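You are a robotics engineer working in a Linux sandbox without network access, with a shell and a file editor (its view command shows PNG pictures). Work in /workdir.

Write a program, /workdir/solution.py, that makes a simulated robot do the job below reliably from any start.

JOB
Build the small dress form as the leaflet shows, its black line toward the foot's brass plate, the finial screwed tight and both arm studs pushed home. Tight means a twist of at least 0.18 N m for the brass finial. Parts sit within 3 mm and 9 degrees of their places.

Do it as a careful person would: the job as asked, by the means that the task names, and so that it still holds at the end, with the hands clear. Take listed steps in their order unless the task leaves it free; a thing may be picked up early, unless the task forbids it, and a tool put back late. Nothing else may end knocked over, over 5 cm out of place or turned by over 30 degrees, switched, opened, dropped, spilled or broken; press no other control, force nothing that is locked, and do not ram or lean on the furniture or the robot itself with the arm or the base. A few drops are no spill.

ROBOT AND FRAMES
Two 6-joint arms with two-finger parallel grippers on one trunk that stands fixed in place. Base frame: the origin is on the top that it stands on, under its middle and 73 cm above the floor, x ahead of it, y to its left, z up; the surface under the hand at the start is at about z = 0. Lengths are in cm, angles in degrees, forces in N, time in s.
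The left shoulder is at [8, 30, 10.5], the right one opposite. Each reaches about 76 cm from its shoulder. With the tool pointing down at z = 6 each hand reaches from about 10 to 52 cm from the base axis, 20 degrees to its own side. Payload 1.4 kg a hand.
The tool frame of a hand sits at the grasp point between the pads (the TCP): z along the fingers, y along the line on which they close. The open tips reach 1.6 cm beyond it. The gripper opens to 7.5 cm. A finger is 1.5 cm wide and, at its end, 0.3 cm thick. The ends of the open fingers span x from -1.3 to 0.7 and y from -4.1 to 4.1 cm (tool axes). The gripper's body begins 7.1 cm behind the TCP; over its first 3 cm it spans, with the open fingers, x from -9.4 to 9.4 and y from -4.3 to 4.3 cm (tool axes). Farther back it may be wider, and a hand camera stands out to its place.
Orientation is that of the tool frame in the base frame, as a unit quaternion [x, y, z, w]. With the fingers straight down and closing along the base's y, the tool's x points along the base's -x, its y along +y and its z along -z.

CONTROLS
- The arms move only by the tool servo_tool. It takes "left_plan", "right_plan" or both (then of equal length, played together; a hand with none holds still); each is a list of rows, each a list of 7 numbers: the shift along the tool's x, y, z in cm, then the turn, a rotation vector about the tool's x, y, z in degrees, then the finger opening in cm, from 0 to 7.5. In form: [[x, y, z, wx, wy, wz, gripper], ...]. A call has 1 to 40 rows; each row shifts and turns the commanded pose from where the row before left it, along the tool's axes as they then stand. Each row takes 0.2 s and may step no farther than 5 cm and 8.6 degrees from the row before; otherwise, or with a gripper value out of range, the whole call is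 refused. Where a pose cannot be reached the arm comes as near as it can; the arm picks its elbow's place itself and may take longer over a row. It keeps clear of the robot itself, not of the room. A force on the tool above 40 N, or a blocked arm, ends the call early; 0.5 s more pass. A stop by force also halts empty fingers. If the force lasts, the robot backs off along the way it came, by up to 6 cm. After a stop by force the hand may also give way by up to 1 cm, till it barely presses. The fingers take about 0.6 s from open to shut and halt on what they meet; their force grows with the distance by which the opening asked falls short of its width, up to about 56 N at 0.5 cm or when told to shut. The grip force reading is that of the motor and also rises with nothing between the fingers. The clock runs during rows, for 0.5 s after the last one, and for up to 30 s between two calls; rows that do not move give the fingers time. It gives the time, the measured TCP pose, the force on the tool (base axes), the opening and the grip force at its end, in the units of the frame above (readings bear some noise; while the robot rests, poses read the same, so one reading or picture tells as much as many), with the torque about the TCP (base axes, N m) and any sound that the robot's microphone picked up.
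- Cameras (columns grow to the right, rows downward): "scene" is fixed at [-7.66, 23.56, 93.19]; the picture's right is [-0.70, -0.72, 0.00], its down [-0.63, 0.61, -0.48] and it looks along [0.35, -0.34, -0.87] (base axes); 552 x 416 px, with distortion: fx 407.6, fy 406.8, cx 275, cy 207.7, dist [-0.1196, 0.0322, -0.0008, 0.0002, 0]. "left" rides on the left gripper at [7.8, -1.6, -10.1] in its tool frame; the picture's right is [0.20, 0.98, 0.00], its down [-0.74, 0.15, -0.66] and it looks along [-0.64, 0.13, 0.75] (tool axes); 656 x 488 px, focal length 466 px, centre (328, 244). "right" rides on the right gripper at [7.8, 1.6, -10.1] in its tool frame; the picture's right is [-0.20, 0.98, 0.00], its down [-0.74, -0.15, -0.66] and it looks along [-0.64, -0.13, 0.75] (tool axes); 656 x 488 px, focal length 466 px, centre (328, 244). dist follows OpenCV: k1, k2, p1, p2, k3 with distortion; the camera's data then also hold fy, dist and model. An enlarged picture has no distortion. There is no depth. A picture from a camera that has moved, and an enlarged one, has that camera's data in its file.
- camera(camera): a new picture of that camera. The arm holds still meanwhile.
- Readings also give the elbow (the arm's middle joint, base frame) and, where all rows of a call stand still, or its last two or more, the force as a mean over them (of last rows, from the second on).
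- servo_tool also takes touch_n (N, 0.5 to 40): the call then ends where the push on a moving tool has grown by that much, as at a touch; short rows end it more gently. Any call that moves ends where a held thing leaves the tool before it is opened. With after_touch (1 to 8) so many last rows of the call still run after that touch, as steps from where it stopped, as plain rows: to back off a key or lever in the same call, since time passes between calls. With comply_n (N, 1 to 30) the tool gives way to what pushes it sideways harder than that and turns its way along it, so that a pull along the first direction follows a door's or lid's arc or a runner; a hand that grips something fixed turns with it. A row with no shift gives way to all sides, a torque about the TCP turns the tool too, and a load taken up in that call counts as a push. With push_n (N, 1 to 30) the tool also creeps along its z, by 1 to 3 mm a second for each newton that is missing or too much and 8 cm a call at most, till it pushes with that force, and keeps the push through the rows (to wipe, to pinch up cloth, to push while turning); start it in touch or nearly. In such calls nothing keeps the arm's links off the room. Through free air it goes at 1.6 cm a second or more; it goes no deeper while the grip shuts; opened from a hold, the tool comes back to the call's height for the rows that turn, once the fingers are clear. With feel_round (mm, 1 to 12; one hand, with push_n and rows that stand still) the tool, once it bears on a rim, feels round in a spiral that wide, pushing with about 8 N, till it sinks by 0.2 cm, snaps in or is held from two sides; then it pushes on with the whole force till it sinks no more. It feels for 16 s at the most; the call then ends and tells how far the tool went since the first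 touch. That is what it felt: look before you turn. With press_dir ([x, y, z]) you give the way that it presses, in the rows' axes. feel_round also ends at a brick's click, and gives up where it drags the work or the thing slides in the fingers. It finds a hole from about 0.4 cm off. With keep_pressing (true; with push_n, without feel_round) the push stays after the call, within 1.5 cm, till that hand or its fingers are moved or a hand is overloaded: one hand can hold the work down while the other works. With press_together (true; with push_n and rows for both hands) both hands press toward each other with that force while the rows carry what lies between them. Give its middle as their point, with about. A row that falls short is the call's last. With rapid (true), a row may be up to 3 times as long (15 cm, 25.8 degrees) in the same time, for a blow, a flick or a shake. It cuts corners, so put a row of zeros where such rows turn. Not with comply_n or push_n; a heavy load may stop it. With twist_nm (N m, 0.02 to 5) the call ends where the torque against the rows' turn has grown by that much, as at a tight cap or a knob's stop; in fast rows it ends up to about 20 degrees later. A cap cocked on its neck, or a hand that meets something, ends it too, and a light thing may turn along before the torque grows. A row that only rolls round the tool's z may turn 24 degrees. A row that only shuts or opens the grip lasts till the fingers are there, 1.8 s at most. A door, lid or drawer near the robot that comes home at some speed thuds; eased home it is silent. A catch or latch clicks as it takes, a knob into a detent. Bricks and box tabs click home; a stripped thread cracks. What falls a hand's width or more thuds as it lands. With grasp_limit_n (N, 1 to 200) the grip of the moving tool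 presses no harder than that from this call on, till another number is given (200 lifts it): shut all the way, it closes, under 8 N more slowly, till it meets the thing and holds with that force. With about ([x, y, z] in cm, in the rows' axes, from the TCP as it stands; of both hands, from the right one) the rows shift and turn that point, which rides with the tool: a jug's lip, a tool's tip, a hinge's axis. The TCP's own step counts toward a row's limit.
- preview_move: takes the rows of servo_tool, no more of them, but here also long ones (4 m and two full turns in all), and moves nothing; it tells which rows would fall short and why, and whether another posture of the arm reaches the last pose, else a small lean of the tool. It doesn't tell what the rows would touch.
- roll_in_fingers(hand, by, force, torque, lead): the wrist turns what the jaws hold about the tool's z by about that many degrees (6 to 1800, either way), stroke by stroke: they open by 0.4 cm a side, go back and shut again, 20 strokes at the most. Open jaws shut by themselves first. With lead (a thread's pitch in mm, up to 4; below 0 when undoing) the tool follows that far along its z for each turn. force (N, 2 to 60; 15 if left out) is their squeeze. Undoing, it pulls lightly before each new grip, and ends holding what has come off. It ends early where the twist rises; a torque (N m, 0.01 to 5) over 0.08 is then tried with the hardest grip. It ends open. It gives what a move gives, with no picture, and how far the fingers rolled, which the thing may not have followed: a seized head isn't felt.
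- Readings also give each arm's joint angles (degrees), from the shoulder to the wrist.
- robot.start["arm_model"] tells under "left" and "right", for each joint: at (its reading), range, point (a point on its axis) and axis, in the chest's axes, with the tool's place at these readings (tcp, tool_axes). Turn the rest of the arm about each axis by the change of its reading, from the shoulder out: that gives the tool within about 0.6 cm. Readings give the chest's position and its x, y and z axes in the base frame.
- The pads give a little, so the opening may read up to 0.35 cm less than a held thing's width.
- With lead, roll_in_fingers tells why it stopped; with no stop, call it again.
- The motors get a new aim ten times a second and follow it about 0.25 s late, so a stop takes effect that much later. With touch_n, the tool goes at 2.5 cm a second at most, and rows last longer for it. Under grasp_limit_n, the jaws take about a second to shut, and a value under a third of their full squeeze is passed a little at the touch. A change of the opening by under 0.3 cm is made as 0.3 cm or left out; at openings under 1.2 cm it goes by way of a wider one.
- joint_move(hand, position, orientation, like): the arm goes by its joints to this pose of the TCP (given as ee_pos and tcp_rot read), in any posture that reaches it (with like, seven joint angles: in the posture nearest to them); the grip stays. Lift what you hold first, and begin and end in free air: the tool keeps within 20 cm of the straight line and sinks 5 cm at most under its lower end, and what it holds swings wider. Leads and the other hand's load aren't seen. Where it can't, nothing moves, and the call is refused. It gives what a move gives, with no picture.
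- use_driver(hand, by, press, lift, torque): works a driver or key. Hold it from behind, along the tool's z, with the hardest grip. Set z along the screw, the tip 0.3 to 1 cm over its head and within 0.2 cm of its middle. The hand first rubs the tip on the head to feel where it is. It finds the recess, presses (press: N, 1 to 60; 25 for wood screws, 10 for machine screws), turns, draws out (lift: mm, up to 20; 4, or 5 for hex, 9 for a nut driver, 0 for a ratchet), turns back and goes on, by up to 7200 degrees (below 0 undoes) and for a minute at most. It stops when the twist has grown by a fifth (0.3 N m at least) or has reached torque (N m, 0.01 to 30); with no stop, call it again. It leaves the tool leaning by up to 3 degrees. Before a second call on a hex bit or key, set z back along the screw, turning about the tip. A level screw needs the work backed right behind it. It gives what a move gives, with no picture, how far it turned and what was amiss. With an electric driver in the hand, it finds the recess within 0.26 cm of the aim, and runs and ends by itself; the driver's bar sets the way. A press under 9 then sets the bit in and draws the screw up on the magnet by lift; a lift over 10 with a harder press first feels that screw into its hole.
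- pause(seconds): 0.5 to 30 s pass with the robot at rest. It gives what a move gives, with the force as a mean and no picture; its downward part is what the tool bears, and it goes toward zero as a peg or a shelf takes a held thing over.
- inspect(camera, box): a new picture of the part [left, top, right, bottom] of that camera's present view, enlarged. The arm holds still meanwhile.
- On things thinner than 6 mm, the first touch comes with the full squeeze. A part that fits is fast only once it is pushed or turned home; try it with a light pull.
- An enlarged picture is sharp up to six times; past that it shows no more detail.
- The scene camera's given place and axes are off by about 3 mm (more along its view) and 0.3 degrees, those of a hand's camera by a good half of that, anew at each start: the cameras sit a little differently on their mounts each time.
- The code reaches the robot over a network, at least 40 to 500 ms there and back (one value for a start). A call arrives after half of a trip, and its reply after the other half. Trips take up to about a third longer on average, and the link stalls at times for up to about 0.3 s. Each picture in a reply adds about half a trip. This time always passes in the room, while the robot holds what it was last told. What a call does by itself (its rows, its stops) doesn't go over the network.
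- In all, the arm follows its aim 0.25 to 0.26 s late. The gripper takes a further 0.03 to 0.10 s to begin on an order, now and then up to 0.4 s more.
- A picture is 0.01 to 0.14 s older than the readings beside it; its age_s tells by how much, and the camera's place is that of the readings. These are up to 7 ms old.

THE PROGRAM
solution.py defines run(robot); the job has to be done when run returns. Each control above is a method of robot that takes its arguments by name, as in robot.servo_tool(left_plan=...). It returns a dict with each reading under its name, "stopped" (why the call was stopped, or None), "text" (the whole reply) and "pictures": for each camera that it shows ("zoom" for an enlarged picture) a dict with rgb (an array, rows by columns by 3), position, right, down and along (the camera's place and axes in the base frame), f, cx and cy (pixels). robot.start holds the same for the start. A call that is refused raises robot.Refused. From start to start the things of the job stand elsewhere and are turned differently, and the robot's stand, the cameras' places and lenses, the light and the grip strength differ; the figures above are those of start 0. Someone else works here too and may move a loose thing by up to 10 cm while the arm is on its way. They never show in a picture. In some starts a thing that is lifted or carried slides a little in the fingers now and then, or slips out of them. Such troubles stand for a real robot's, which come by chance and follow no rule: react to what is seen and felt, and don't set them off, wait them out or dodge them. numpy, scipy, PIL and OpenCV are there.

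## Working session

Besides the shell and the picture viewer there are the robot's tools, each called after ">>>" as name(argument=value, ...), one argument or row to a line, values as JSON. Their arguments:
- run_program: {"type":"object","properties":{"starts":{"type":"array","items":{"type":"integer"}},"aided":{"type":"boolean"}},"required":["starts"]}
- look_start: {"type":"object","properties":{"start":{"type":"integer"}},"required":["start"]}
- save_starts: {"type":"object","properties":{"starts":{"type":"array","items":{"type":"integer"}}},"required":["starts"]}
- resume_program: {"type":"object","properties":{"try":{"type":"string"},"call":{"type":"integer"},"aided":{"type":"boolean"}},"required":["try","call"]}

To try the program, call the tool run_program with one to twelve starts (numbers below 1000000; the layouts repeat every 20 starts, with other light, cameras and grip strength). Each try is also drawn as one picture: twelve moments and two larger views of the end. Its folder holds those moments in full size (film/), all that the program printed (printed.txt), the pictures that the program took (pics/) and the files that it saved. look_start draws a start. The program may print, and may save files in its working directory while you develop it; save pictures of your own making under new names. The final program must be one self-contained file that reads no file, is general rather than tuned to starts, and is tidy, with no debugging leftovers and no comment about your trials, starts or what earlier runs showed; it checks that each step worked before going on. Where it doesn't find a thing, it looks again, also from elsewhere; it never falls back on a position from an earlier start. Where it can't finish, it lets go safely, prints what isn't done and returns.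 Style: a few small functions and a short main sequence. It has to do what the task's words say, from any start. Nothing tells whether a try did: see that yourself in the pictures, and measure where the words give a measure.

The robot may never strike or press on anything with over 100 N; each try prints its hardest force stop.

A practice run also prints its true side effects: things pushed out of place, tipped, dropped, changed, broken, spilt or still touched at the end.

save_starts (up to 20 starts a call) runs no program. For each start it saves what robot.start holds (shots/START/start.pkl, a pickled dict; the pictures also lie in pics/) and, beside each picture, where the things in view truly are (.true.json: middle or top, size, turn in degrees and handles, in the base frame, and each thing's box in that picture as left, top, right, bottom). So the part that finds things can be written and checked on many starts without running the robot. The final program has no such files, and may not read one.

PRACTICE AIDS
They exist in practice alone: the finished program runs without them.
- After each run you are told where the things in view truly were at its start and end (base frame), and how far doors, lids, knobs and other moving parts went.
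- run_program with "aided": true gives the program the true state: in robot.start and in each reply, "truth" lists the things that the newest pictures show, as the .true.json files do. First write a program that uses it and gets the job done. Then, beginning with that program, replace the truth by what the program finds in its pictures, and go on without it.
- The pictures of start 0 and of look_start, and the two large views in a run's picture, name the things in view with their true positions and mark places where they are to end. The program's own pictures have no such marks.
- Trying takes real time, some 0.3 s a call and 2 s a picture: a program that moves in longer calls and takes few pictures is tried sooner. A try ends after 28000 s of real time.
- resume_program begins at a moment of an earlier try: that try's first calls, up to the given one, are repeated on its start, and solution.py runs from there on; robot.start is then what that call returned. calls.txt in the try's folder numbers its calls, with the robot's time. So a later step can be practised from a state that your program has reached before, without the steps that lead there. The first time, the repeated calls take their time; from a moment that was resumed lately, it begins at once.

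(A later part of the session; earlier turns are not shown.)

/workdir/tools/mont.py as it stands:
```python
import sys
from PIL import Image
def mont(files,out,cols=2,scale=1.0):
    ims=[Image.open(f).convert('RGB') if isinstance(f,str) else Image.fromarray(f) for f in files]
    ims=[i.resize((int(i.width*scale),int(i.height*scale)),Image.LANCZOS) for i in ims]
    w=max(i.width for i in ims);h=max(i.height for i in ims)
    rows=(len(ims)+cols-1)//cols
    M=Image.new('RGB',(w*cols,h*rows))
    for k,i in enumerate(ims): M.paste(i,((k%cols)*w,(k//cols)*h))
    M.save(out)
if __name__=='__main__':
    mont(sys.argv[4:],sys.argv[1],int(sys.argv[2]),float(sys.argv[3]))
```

```bash
cd /workdir && cat src/stud.py
```

```text
# ---------------------------------------------------------------- the finial

TIGHT = 0.31
BEARING = (0, 0, -6)


def orbit_of(arm, place):
    """Grasps of the finial all round its axis, as far as the arm gets in one clockwise sweep."""
    radial = np.degrees(np.arctan2(*(place[:3, 3] - BASE[arm.hand])[1::-1])) - heading_of(place)
    grasps = np.array([grasp_of("finial", radial + by, 62, behind=-0.7, height=1.9) for by in range(70, -71, -5)])
    good = arm.fits(place @ grasps, spare=12, opening=5.5, skip=tuple(SEATS), alone=True)
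    runs = np.split(np.arange(len(good)), np.flatnonzero(np.diff(good)) + 1)
    return grasps[max(runs, key=lambda run: good[run].sum())] if good.any() else grasps[:0]


def start_finial(cell):
    """Set the finial on the column's thread and give it the first turn."""
    arm, top = fetch(cell, "finial"), cell.places["foot"] @ up(26.8)

    def at(tip, height, by):
        return pose(tip[:3, 3], top[:3, :3]) @ pose([0, 0, height], rot(2, by)) @ inv(arm.hold)

    def sight():
        tip = line_up(arm, top)
        dev_log("finial on", (arm.tool @ arm.hold - tip)[:3, 3], quiet=True)  #dev
        return tip, (arm.tool @ arm.hold - tip)[:3, 3]

    turns = np.arange(50, -61, -5)
    turns = turns[arm.joints(at(top, 1.4, turns))[1] > 8]
    rest(arm.other)
    arm.travel(at(top, 2.5, 0))
    vantage([arm.other], *watching(arm, top, at(top, 0, [turns[0], 0, turns[-1]])))
    for attempt in range(12):
        arm.go((at(top, 1, turns[0]), 0, 5))
        tip, aside = sight()[0], 0.12 * (attempt > 1) * rot(2, 137 * attempt)[:, 0]
        for _ in range(3):
            aim = pose(aside) @ tip
            arm.settle(at(aim, 1.2, turns[0]), at(aim, 0.3, turns[0]), 0.08)
            tip, miss = sight()
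            if np.hypot(*(miss - aside)[:2]) < 0.1:
                break
        arm.go((at(aim, -0.3, turns[0]), 0, 4), (at(aim, -0.5, turns[0]), (0, 0, -2.5), 4))
        if sight()[1][2] < -0.15:
            arm.go(*[(at(aim, -0.5, by), (0, 0, -3.5), 2) for by in turns])
            if sight()[1][2] < -0.38:
                let_go(arm, 5.5, top @ up(-0.6))
                return arm.go((backed(arm.aim, 3), 0, 4))
        arm.go((up(1.5) @ arm.aim, 0, 4))
    raise Trouble("the finial does not take the thread")


def go_to_finial(cell):
    """Bring the better placed hand round the finial, to the end of its sweep; returns the arm and the sweep's grasps."""
    finial = cell.places["finial"]
    arm = max(cell.arms, key=lambda arm: len(orbit_of(arm, finial)))
    grasps = orbit_of(arm, finial)
    rest(arm.other)
    arm.jaws(5.5)
    arm.travel(up(2) @ finial @ backed(grasps[len(grasps) // 2], 2))
    arm.go(*[(finial @ grasp, 0, 1) for grasp in grasps[len(grasps) // 2:]])
    return arm, grasps


def sweep_back(arm, finial, grasps):
    """Go back round the finial with open fingers; returns its place as seen from both ends of the sweep."""
    first = arm.look()
    arm.go(*[(finial @ grasp, 0, 1) for grasp in grasps[::-1]])
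    moved = triangulate([first, arm.look()], {"finial": finial}, finial[:3, 3])
    return pose((moved @ finial)[:3, 3], finial[:3, :3])


def screw_in(cell, arm, axis, grasps):
    """One clockwise stroke, bearing down to keep the foot still; at each halt, the twist beyond the free thread's."""
    arm.settle(up(0.5) @ axis @ grasps[0], axis @ grasps[0], 0.3)
    arm.jaws(0)
    arm.go((arm.aim, BEARING, 3))
    at, gain = 0, 0
    while at < len(grasps) - 1:
        part = axis @ grasps[at + 1:at + (3 if gain > 0.1 else 7)]
        arm.go(*[(tool, BEARING, 1) for tool in part], (part[-1], BEARING, 3))
        at, twist = at + len(part), arm.reply[arm.hand + "_moment"][2]
        gain = twist - np.median([free for near, free in cell.twists[:36] if abs(near - at) < 5] or 0.1)
        cell.twists.append((at, twist))
        yield gain


def watch_foot(arms, keep_off=()):
    """Take a hand to where its camera sees the foot's brass plate."""
    foot = arms[0].places["foot"]
    return vantage(arms, "foot", apply(foot, [0, -2, 2])[0], lambda sights: 2 - 2 * sights @ foot[:3, 1], keep_off)


def follow_foot(cell, watcher):
    """Take note of how the foot has turned or slid; returns its heading."""
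    before = cell.places["foot"]
    if watcher:
        locate(watcher, "foot")
    after = cell.places["foot"]
    middle = (after if gap(before, after)[0] > 1 else before)[:3, 3]
    put(cell.places, company(cell.places, "foot"), upright(middle, heading_of(after)))
    return heading_of(after)


def tighten_finial(cell):
    """Screw the finial down until the twist is well above what is asked, or so high that the whole foot turns."""
    arm, grasps = go_to_finial(cell)
    axis = cell.places["finial"]
    foot_heading = partial(follow_foot, cell, watch_foot([arm.other], axis @ grasps[::3]))
    heading, gains, tight = foot_heading(), [0, 0], False
    for _ in range(700 // len(grasps)):
        axis = sweep_back(arm, axis, grasps)
        n = len(gains)  #dev
        for gain in screw_in(cell, arm, axis, grasps):
            gains.append(gain)
            steady = np.mean(gains[-3:])
            tight = steady > TIGHT or gain > TIGHT + 0.09 or steady > 0.15 and wrap(foot_heading() - heading) < -5
            if tight:
                break
        dev_log("stroke", axis[:3, 3], np.array(gains[n:]), cell.twists[-1][1], arm.width, truly(cell, "foot") if RAW and (tight or gain > 0.1) else "", quiet=True)  #dev
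        arm.go((nudge(arm.aim, axis[:3, 3], np.array([0, 0, 0, 0, 0, 4.0 * tight])), 0, 3))
        arm.jaws(5.5)
        if tight:
            foot_heading()
            cell.places["finial"] = cell.places["foot"] @ up(SEATS["finial"])
            return arm.go((backed(arm.aim, 3), 0, 4))
    raise Trouble("the finial does not come tight")


# ---------------------------------------------------------------- the arm studs

STUD_LEAN = 12
SPINS = np.arange(-60, 61, 10)
# Ways to work a stud in: down, aside and lean.
WIGGLE = [(0, 0, (0, -6)), (0, 0, (5, -2)), (0, 0, (-5, -2)), (-0.4, 0, (0, -2)), (0, 0.5, (0, -2)),
          (0, -0.5, (0, -2)), (0, 0, (0, -2))]
PRESSERS = np.array([pose([0, 0, PIN + 0.25 + abs(slant) / 100], rot(2, roll) @ rot(1, 180 - slant)) @ pose([-0.1, 0, -1.55])
                     for roll in range(0, 360, 6) for slant in range(-24, 25, 4)])


def stud_holes(cell):
    """Each stud's hole; the first is on the left arm's side."""
    return dict(zip(STUDS[::-1], sorted(cell.places["shoulder"] @ STUD_HOLES, key=lambda hole: -hole[1, 3])))


def spin_costs(arm, hole, grasp):
    """How awkward it is to start a stud with a grasp, for each turn of the hand about the hole's axis."""
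    leaning = hole @ pose([(0, 0, -1.6), (0, 0, -1), (0, 0, 3), (-2.5, 0, 3)], rot(1, [-6, STUD_LEAN, 0, 0]))
    tools = leaning @ (pose(rotation=rot(2, SPINS)) @ grasp)[:, None]
    return 2 * strain(arm, tools, 3.5, ("shoulder", "bust", "neck", *STUDS)) + np.abs(SPINS) / 200


def starting_grips(cell, hole):
    return [grip for arm in cell.arms for tilt in (56, 45, 32)
            for grip in stud_grips(arm, 0, tilt, spin_costs(arm, hole, stud_grasp(0, tilt)).min())]


def bare_hole(views, hole, least=0.8):
    """Where the views that face a stud hole show it; None if they show no hole."""
    views = [view for view in views if unit(view.eye - hole[:3, 3]) @ hole[:3, 2] > 0.4]
    with suppress(Lost):
        return pose((triangulate(views, {"hole": hole}, hole[:3, 3], least, (*SEATS, *STUDS)) @ hole)[:3, 3], hole[:3, :3])


def sight_hole(arm, hole):
    """Look past the stud in the hand at its hole."""
    tool = hole @ up(2.5) @ inv(arm.hold)
    arm.go((pose(2.5 * (tool @ arm.mount)[:3, 1]) @ tool, 0, 6))
    views = both_views(arm, side_on=True)
    with suppress(Lost):
        hole = pose((triangulate(views, stack(arm.places), hole[:3, 3]) @ hole)[:3, 3], hole[:3, :3])
    seen = bare_hole(views[:1], hole, 0.68)
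    return hole if seen is None else seen


def stud_leg(arm, mouth, height, down=0.0, side=0.0, lean=(0, -2), push=0.0, rows=4):
    return mouth @ pose([down, side, height], turn([*lean, 0])) @ inv(arm.hold), -push * mouth[:3, 2], rows


def work_in(arm, mouth, hole):
    """Wiggle a stud into the hole under its tip. Returns whether it is in: then it keeps the hand from going up or down."""
    leg = partial(stud_leg, arm, mouth)
    for _ in range(4):
        arm.go(*[leg(-1.8, *way, 3) for way in WIGGLE])
        heights = []
        for down in (1, -1):
            arm.go(leg(-1.3, down, push=1.5, rows=7))
            heights.append((arm.tool @ arm.hold - mouth)[2, 3])
        arm.go(leg(-1.3, push=1.5))
        dev_log("caught", np.array(heights), true_studs(arm), quiet=True)  #dev
        if np.ptp(heights) > 0.22 or not -1.2 < np.mean(heights) < 0.45:
            return False
        if np.mean(heights) > -0.2:
            miss = (inv(line_up(arm, hole)) @ arm.tool @ arm.hold)[:2, 3]
            dev_log("miss", miss, quiet=True)  #dev
            if np.hypot(*miss) < 0.5:
                return True
        else:
            holds = swing(np.arange(-20, 21)) @ arm.hold
            lifts = (arm.tool @ (holds - arm.hold))[:, 2, 3]
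            arm.hold = holds[np.abs(lifts + np.mean(heights)).argmin()]
    return False


def start_stud(cell, name):
    """Get a stud far enough into its hole to stay: lean it, slide it down over the hole and work it in."""
    arm, leaning = fetch(cell, name, starting_grips(cell, stud_holes(cell)[name])), (0, STUD_LEAN)
    for asides in ((0, 0), (0, 0.2), (-0.2, 0), (0.4, -0.4)):
        follow_foot(cell, watch_foot([arm.other], [arm.tool]))
        hole = stud_holes(cell)[name]
        costs, leg = spin_costs(arm, hole, inv(arm.hold)), partial(stud_leg, arm, hole)
        if costs.min() == np.inf:
            raise Trouble(f"{name} is held the wrong way for its hole")
        arm.hold = arm.hold @ pose(rotation=rot(2, -SPINS[costs.argmin()]))
        rest(arm.other)
        arm.travel(leg(3, -2)[0])
        vantage([arm.other], *watching(arm, hole, [leg(3, -2)[0], leg(-1.8)[0], leg(1, lean=leaning)[0]]))
        for aside in asides:
            hold, mouth = arm.hold, sight_hole(arm, hole) @ pose([0, aside, 0])
            if gap(hold, arm.hold)[1] > 10:
                break
            arm.settle(*[stud_leg(arm, mouth, height, -0.5, 0, leaning)[0] for height in (1.5, 0.6)])
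            dev_log("hole", (inv(hole) @ mouth)[:3, 3], true_studs(cell), quiet=True)  #dev
            mouth = mouth @ up(-(inv(hole) @ mouth)[2, 3])
            leg = partial(stud_leg, arm, mouth)
            arm.go(leg(-1, -0.5, 0, leaning, 1, 7), leg(-1.1, 0.8, 0, leaning, 1.5, 9),
                   leg(-1.3, 0.4, 0, (3, 6), 1.5), leg(-1.5, 0.1, 0, (-3, 0), 2))
            if work_in(arm, mouth, hole):
                arm.go(*[leg(-1.8, *way, 3) for way in WIGGLE], leg(-1.3, -0.1, push=0.5))
                arm.go((arm.tool, 0, 3))
                let_go(arm, 3.5, hole @ up(-0.4))
                return arm.go((pose(3.5 * hole[:3, 2]) @ arm.aim, 0, 6))
            arm.go(leg(2, rows=6))
        arm.go((pose(3 * hole[:3, 2]) @ arm.aim, 0, 4))
    raise Trouble(f"{name} does not go into its hole")


def best_presser(arm, hole):
    """The grip in line with a hole under which the arm's joints bend least when it presses."""
    tools = hole @ up(np.array([-2.6, 3.6])) @ PRESSERS[:, None]
    q, reach = arm.joints(tools)
    good = np.flatnonzero(reach.min(1) > 6)
    moved = forward(arm.hand, q[good, :1] + 0.01 * np.eye(7, 6, -1)) @ [0, 0, 1.6, 1]
    levers = (moved[:, 1:] - moved[:, :1]) @ hole[:, 2] / np.radians(0.01)
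    costs = (levers**2 / arm.GAINS).sum(1) / 10 + (1 - reach[good].min(1) / 15).clip(0)
    for k in np.argsort(costs)[:10]:
        if strain(arm, tools[good[k], None], 3.6, ("shoulder", "bust", *STUDS))[0] < np.inf:
            return Grip(arm, PRESSERS[good[k]], 3.6, costs[k])
    return Grip(arm, None, 0, np.inf)


def sight_stud(arm, name, stud, hole):
    """Where a stud sits in its hole, or with no name where one would sit if it were sunk flush."""
    view, face = arm.look(), stud @ up(PIN + 0.25)
    bare = bare_hole([view], hole if name else face)
    if bare is None and name:
        moved = triangulate([view], {name: stud}, face[:3, 3], 0, SEATS)
        return pose((moved @ face - face)[:3, 3]) @ stud
    if name:
        arm.places[name] = settled(name, hole @ up(4))
        raise Lost(name)
    return stud if bare is None else bare @ up(-PIN - 0.25)


def face_hole(arm, hole, name):
    """Bring a hand before the stud in a hole, or shut before the bare hole; returns its poses at the touch and at the end."""
    home, grip = hole @ up(-PIN if name else -PIN - 0.25), best_presser(arm, hole)
    if grip.grasp is None:
        raise OutOfReach(f"the {arm.hand} hand cannot press on the form's side")
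    stud = arm.places.get(name, home)
    arm.jaws(grip.opening if name else 0)
    arm.travel(hole @ up(3.6) @ grip.grasp)
    for distance in (3, 2):
        arm.go((stud @ up(distance) @ grip.grasp, 0, 4))
        stud = sight_stud(arm, name, stud, hole)
    arm.settle(stud @ up(1.7) @ grip.grasp, stud @ up(0 if name else 0.6) @ grip.grasp)
    return stud @ grip.grasp, stud @ up((inv(stud) @ home)[2, 3]) @ grip.grasp


def press_studs(cell, force):
    """Squeeze the form between both hands, which pushes the studs in it home."""
    holes = list(stud_holes(cell).values())
    names = [name if name in company(cell.places, "foot") else None for name in stud_holes(cell)]
    rest(cell.right)
    hands = [(arm, hole[:3, 2], *face_hole(arm, hole, name)) for arm, hole, name in zip(cell.arms, holes, names)]
    for arm in cell.arms:
        arm.jaws(0)
    for step, share in enumerate((*np.linspace(0, 1, 11), *np.linspace(0.87, 0, 8))):
        for arm, outward, touch, home in hands[::(-1)**step]:
            arm.go((between(touch, home, [min(step / 6, 1)])[0], -force * share * outward, 3))
        dev_log("press", share, [((arm.tool - home)[:3, 3] @ holes[0][:3, :3], round(arm.reply[arm.hand + "_contact_force"] @ outward)) for arm, outward, touch, home in hands], quiet=True)  #dev
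    for arm, name in zip(cell.arms, names):
        if name:
            arm.jaws(3.6)
    for arm, outward, _, home in hands:
        arm.go((pose(5 * outward) @ home, 0, 6))


def crown(places):
    """The dark and the brass part on top of the form."""
    return {name: places[name] for name in ("neck plate", "finial")}


def stands_out(cell, name):
    """How far a stud is from home, as seen from the form's front or back."""
    home = stud_holes(cell)[name] @ up(-PIN)
    arm = vantage(cell.arms, "foot", home[:3, 3] + [0, 0, 2], lambda sights: 9 * np.abs(sights @ home[:3, 2] + 0.1))
    if not arm:
        raise Trouble(f"no place to look at {name} from")
    view = arm.look()
    tie(view, crown(cell.places))
    spread = (*(0.08 + 0.8 * np.abs(home[:3, 2])), 2, 2, 2)
    found = fit([view], MESHES[name], [home @ up(0.4)], 1.2, spread, (name,))
    dev_fit(view, name, found)  #dev
    dev_log("stands out", NF[0], name, found.score, (inv(home) @ found.pose)[:3, 3], true_studs(cell), quiet=True)  #dev
    if found.score < 0.35:
        raise Trouble(f"cannot see how far {name} is in")
    return (inv(home) @ found.pose)[2, 3]


def fit_stud(cell, name):
    if name not in company(cell.places, "foot"):
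        start_stud(cell, name)
    for force, near in ((29, 0.16), (34, 0.2), (37, 0.28)):
        follow_foot(cell, watch_foot(cell.arms))
        press_studs(cell, force)
        left = stands_out(cell, name)
        cell.places[name] = stud_holes(cell)[name] @ up(np.clip(left, 0, 1.2) - PIN)
        if left < near:
            return
    raise Trouble(f"{name} does not go home")
```

```bash
cd /workdir && R=runs/054_start190; ls $R/pics/*.png | sort -V | tail -8; tail -12 $R/log.txt | cut -c1-150; python3 tools/mont.py v/a.png 2 1.2 $(ls $R/pics/*scene.png | sort -V | tail -1) $R/t2scene.png
```

```text
runs/054_start190/pics/2746_right.png
runs/054_start190/pics/2848_right.png
runs/054_start190/pics/2849_scene.png
runs/054_start190/pics/2850_scene.png
runs/054_start190/pics/2855_scene.png
runs/054_start190/pics/2856_zoom.png
runs/054_start190/pics/2857_zoom.png
runs/054_start190/pics/2858_zoom.png
press 0.25 [(array([ 0.14,  0.03, -0.2 ]), 7), (array([-0.25,  0.12,  0.3 ]), 7)]
press 0.12 [(array([ 0.14,  0.03, -0.19]), 1), (array([-0.24,  0.07,  0.19]), 3)]
press 0.00 [(array([ 0.15,  0.  , -0.19]), 2), (array([-0.24, -0.03,  0.15]), 1)]
vantage right foot 2.49 [ 61.51 -10.77 104.08  28.23   5.88  92.52]
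  tri 344 neck plate 0.73 0.96 [0.89 0.75 0.17 0.24 1.14 0.03]
  tri 345 neck plate 0.73 1.00 [ 0.25  0.07 -0.12  0.16  1.26  0.07]
stands out 346 stud 2 0.83 [ 0.05 -0.04  0.11] None
CK 16 2789 3412.50
CK 17 2790 3412.50
lean 0.52 0.26 [-0.11  0.19 -0.02]
lean 0.00 0.00 [0. 0. 0.]
CK 18 2799 3420.30
```

View /workdir/v/a.png

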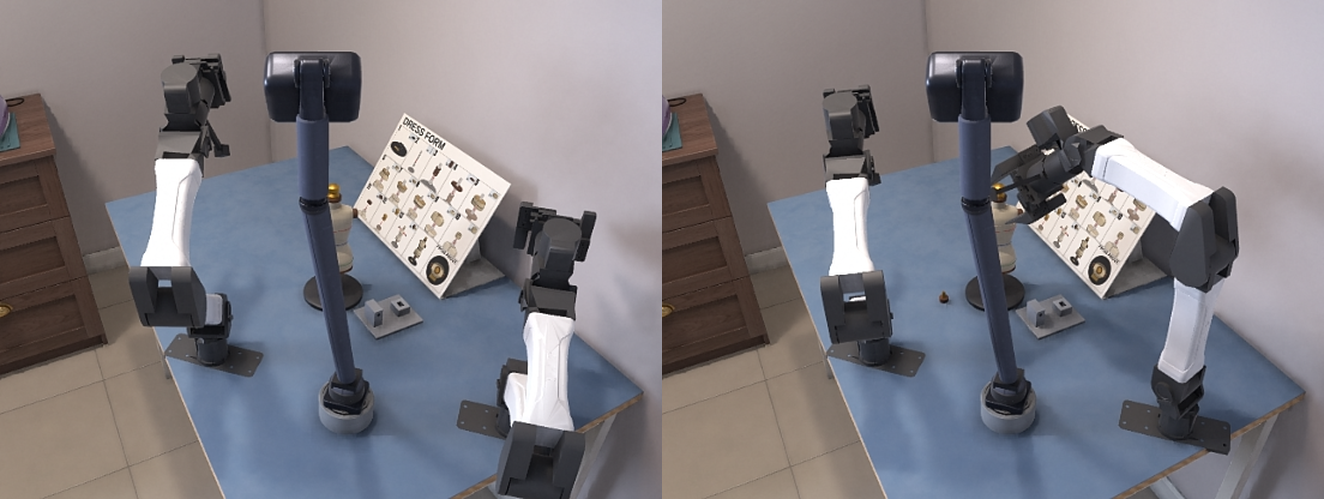

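```bash
cd /workdir && sed -n 1,45p src/calib.py; cat tools/ed.py; cat tools/off.py; grep -n "^def \|^[A-Z_]* =" src/kin.py | cut -c1-150
```

```text
# ---------------------------------------------------------------- calibration

ERROR_SPREAD = np.array([0.7, 0.7, 0.9, 2.5, 2.5, 2.5, 1.2, 0.8, 0.25])


def calibrate_mount(arm, views):
    """Where the camera really sits on the hand, from the open fingers in its pictures."""
    views = [copy(view) for view in views]
    for view in views:
        view.camera, view.blocked = arm.given_mount, lambda eye, points, skip: points[:, 2] < -5
    guesses = pose(np.outer([0, -0.3, 0.3, -0.6, 0.6], arm.given_mount[:3, 2]))
    fingers = fit(views, Mesh(finger_solids(arm.width)), guesses, 0.7, (0.25, 0.25, 0.25, 0.02, 0.02, 0.02))
    dev_log("mount", arm.hand, fingers.score, fingers.pose[:3, 3])  #dev
    if fingers.score > 0.35:
        arm.mount = inv(fingers.pose) @ arm.given_mount


def sights_in(arm, view, covariance):
    """For each thing that a view shows well: the joint readings, points on the thing and where the camera has them."""
    view.camera = arm.tool_at(view.q) @ arm.mount
    maybe = [arm.errors, *RANDOM.multivariate_normal(arm.errors, covariance, 2 + int(np.trace(covariance)))]
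    moves = np.array([view.camera @ inv(arm.tool_at(view.q, errors) @ arm.mount) for errors in maybe])
    for name in STANDING:
        place = arm.places.get(name)
        if name in arm.places and view.shows(apply(moves, place[:3, 3] + [0, 0, 1])[:, 0], (name, *RACKED)).any():
            group = company(arm.places, name)
            found = fit([view], joined(group), moves @ place, 2.5, (0.8, 0.8, 0.8, 2, 2, 4), group, detail=8)
            if found.score + 0.1 * (name in DIM_EDGED) > 0.55 and found.seen > 0.5:
                points = visible_outline(view, joined(group), found.pose, group, 0.1)[0]
                yield view.q, apply(place @ inv(found.pose), points), apply(inv(view.camera), points)


def sight_miss(arm, errors, q, points, seen):
    expected = apply(inv(arm.tool_at(q, errors) @ arm.mount), points)
    miss = (expected - seen * expected[:, 2:] / seen[:, 2:])[:, :2] / (0.1 + 0.005 * seen[:, 2:])
    return miss.ravel() / np.sqrt(len(points))


def solve_errors(arm, sights):
    """Set the arm's errors to what most sights agree on; returns their covariance and the sights that agree."""
    def misses(errors, leeway):
        each = [sight_miss(arm, errors, *sight) for sight in sights]
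        return np.concatenate([errors / ERROR_SPREAD] + [miss / (1 + miss @ miss / leeway**2)**0.4 for miss in each])
def sub(f,a,b):
    f='/workdir/src/'+f+'.py';s=open(f).read();assert a in s,(f,a);open(f,'w').write(s.replace(a,b))
def cut(f,a,b,new=''):
    f='/workdir/src/'+f+'.py';s=open(f).read();i=s.index(a);j=s.index(b,i+1) if b else len(s);open(f,'w').write(s[:i]+new+s[j:])
exec(open('/workdir/tools/d2.py').read())
class Fake:
    class Refused(Exception): pass
    def __init__(s,reply): s.start=reply
def offcell(v):
    c=Cell.__new__(Cell);c.robot=Fake(v.reply);c.places={}
    c.left,c.right=c.arms=[Arm(c.robot,h,c.places) for h in('left','right')];c.left.other,c.right.other=c.right,c.left
    v.blocked=c.blocked;c.scene=v;return c
def setview(c,v):
    for a in c.arms: a.reply=v.reply
    v.blocked=c.blocked
S18=[21,22,23,24,25,26,27,28,30,31,32,35]
def closeup(v,n,P,size=330,half=None,text=None,mesh=None):
    pts,al,_=visible_outline(v,mesh or MESHES[n],P,(n,));u=v.project(pts);m=(u.min(0)+u.max(0))/2;h=half or np.ptp(u,axis=0).max()*.6;z=size/2/h
    im=cv2.warpAffine(v.rgb,np.c_[z*np.eye(2),size/2-z*m],(size,size),flags=cv2.INTER_CUBIC)
    e=Edges(v,pts,1,45);cl=e.nearest(e.project(pts),e.normals(pts,al),max(.04,.7/e.scale))[1]
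    for p,c_ in zip((u-m)*z+size/2,cl): cv2.circle(im,tuple((p*16).round().astype(int)),12,(0,255,0) if c_>.35 else (255,0,0),-1,cv2.LINE_AA,4)
    return label(im,text or n)
def handviews(s,h):
    ds=[load(f[:-4]) for f in sorted(glob.glob(f'runs/016_start{s}/{h}??.pkl'))]
    rep={}
    for k in('left','right'):
        T=forward(k,np.array([25 if k=='left' else -25,-50,120,10,0,0.]));rep.update({k+'_ee_pos':T[:3,3],k+'_tcp_rot':Rotation.from_matrix(T[:3,:3]).as_quat(),k+'_grip_width':7.5})
    v=View(ds[0]['cam']);v.reply=rep;c=offcell(v);a=getattr(c,h);c.places.update(ds[0]['places']);V=[]
    for d in ds:
        T=d['read'];a.reply=dict(rep,**{h+'_ee_pos':T[:3,3],h+'_tcp_rot':Rotation.from_matrix(T[:3,:3]).as_quat()})
        c.robot.camera=lambda camera:dict(pictures={h:d['cam']});V.append(a.look())
    return c,a,V
def layout(s):
    T={}
    for f in glob.glob(f'shots/{s}/pics/*.true.json'):
        j=json.load(open(f));T.update(truths(dict(truth=j if isinstance(j,list) else j['things'])))
    for f in glob.glob(f'runs/018_start{s+20}/m?.pkl'): T={**pickle.load(open(f,'rb'))['truth'],**T}
    for f in glob.glob(f'runs/016_start{s}/left00.pkl'): T={**pickle.load(open(f,'rb'))['places'],**T}
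    if 'leaflet' not in T: T['leaflet']=upright((61.7,-17.1 if s==16 else -10.1,0),-89)
    return T
15:BASE = {"left": np.array([6.0, 30.0, 10.5]), "right": np.array([6.0, -30.0, 10.5])}
17:TOOL = np.array([4.4, 0.0, 16.63])
18:Q_LOW = np.array([-148.0, -88, 2, -88, -88, -118])
19:Q_HIGH = np.array([148.0, 118, 175, 88, 88, 118])
22:def rot(axis, degrees):
34:def pose(position=(0, 0, 0), rotation=np.eye(3)):
41:def up(height):
45:def inv(m):
49:def unit(vector):
53:def rotvec(rotation):
57:def turn(vector):
61:def apply(frames, points):
65:def between(a, b, shares):
71:def gap(a, b):
76:def heading_of(frame):
80:def wrap(degrees, period=360):
84:def chain(hand, q):
99:def forward(hand, q):
103:def inverse(hand, tool):
124:def jacobian(hand, q, point=None):
```

```bash
cd /workdir && sed -n 56,95p src/calib.py; sed -n 22,82p src/kin.py
```

```text
    azimuth, out = RANDOM.uniform(-110, 110, count), RANDOM.uniform(12, 55, count)
    spots = (BASE[arm.hand] + rot(2, azimuth)[:, :, 0] * out[:, None]) * [1, 1, 0]
    spots[:, 2] = RANDOM.uniform(9, 28, count)
    tools = tool_pose(spots, azimuth + RANDOM.uniform(-115, 115, count), RANDOM.uniform(-35, 45, count))
    return tools[arm.fits(tools, room=3, opening=7.5)]


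def in_frame(arm, tools, points, steep=0.0):
    """For each tool pose and point, whether the hand's camera has the point in the open part of its picture."""
    cameras = tools @ arm.mount
    x, y, z = np.moveaxis(apply(inv(cameras), points), -1, 0)
    above = (cameras[:, 2, 3:] - points[:, 2]) / np.sqrt(x**2 + y**2 + z**2)
    return (np.abs(x) < 0.55 * z) & (y > -0.42 * z) & (y < -0.08 * z) & (z < 60) & (above > steep)


def calibrate(arm):
    """Find an arm's joint errors from hand pictures of the things at their known places."""
    arm.jaws(7.5)
    calibrate_mount(arm, [arm.look()])
    tools = viewpoints(arm, 20000)
    things = np.array([arm.places[name][:3, 3] for name in STANDING if name in arm.places])
    counts = in_frame(arm, tools, things, steep=0.5).sum(1)
    tools = tools[counts >= min(2, counts.max())]
    visited, views, sights, covariance = [arm.q], [], [], np.diag(ERROR_SPREAD**2)
    for _ in range(16):
        tool = tools[cdist(arm.joints(tools)[0], visited).min(1).argsort()[int(0.96 * len(tools))]]
        visited.append(arm.joints(tool)[0])
        with suppress(OutOfReach):
            arm.travel(tool)
        views.append(arm.look())
        if len(views) == 2:
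            calibrate_mount(arm, views)
        sights += sights_in(arm, views[-1], covariance)
        covariance, agreeing = solve_errors(arm, sights)
        dev_log("sight", arm.hand, len(sights), len(agreeing), arm.errors)  #dev
        if len(agreeing) >= 14 and len({tuple(sight[0]) for sight in agreeing}) >= 7:
            break
    if len(agreeing) < 6:
        raise Trouble(f"the {arm.hand} hand's camera does not make out the things on the table")
    arm.doubt = 0.0
def rot(axis, degrees):
    """Rotation matrices about x (0), y (1) or z (2); degrees may be an array."""
    a = np.radians(degrees)
    m = np.zeros(np.shape(a) + (3, 3))
    i, j = (axis + 1) % 3, (axis + 2) % 3
    m[..., axis, axis] = 1
    m[..., i, i] = m[..., j, j] = np.cos(a)
    m[..., j, i] = np.sin(a)
    m[..., i, j] = -np.sin(a)
    return m


def pose(position=(0, 0, 0), rotation=np.eye(3)):
    shape = np.broadcast_shapes(np.shape(position)[:-1], np.shape(rotation)[:-2])
    m = np.zeros(shape + (4, 4))
    m[..., :3, :3], m[..., :3, 3], m[..., 3, 3] = rotation, position, 1
    return m


def up(height):
    return pose(np.multiply.outer(height, [0, 0, 1]))


def inv(m):
    return np.linalg.inv(m)


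def unit(vector):
    return vector / np.linalg.norm(vector)


def rotvec(rotation):
    return Rotation.from_matrix(rotation[..., :3, :3]).as_rotvec(degrees=True)


def turn(vector):
    return Rotation.from_rotvec(vector, degrees=True).as_matrix()


def apply(frames, points):
    return np.asarray(points, float) @ np.swapaxes(frames[..., :3, :3], -1, -2) + frames[..., None, :3, 3]


def between(a, b, shares):
    step = inv(a) @ b
    shares = np.asarray(shares)[:, None]
    return a @ pose(step[:3, 3] * shares, turn(rotvec(step) * shares))


def gap(a, b):
    step = inv(a) @ b
    return np.linalg.norm(step[..., :3, 3], axis=-1), np.linalg.norm(rotvec(step), axis=-1)


def heading_of(frame):
    return np.degrees(np.arctan2(frame[..., 1, 0], frame[..., 0, 0]))


def wrap(degrees, period=360):
    return (degrees + period / 2) % period - period / 2
```

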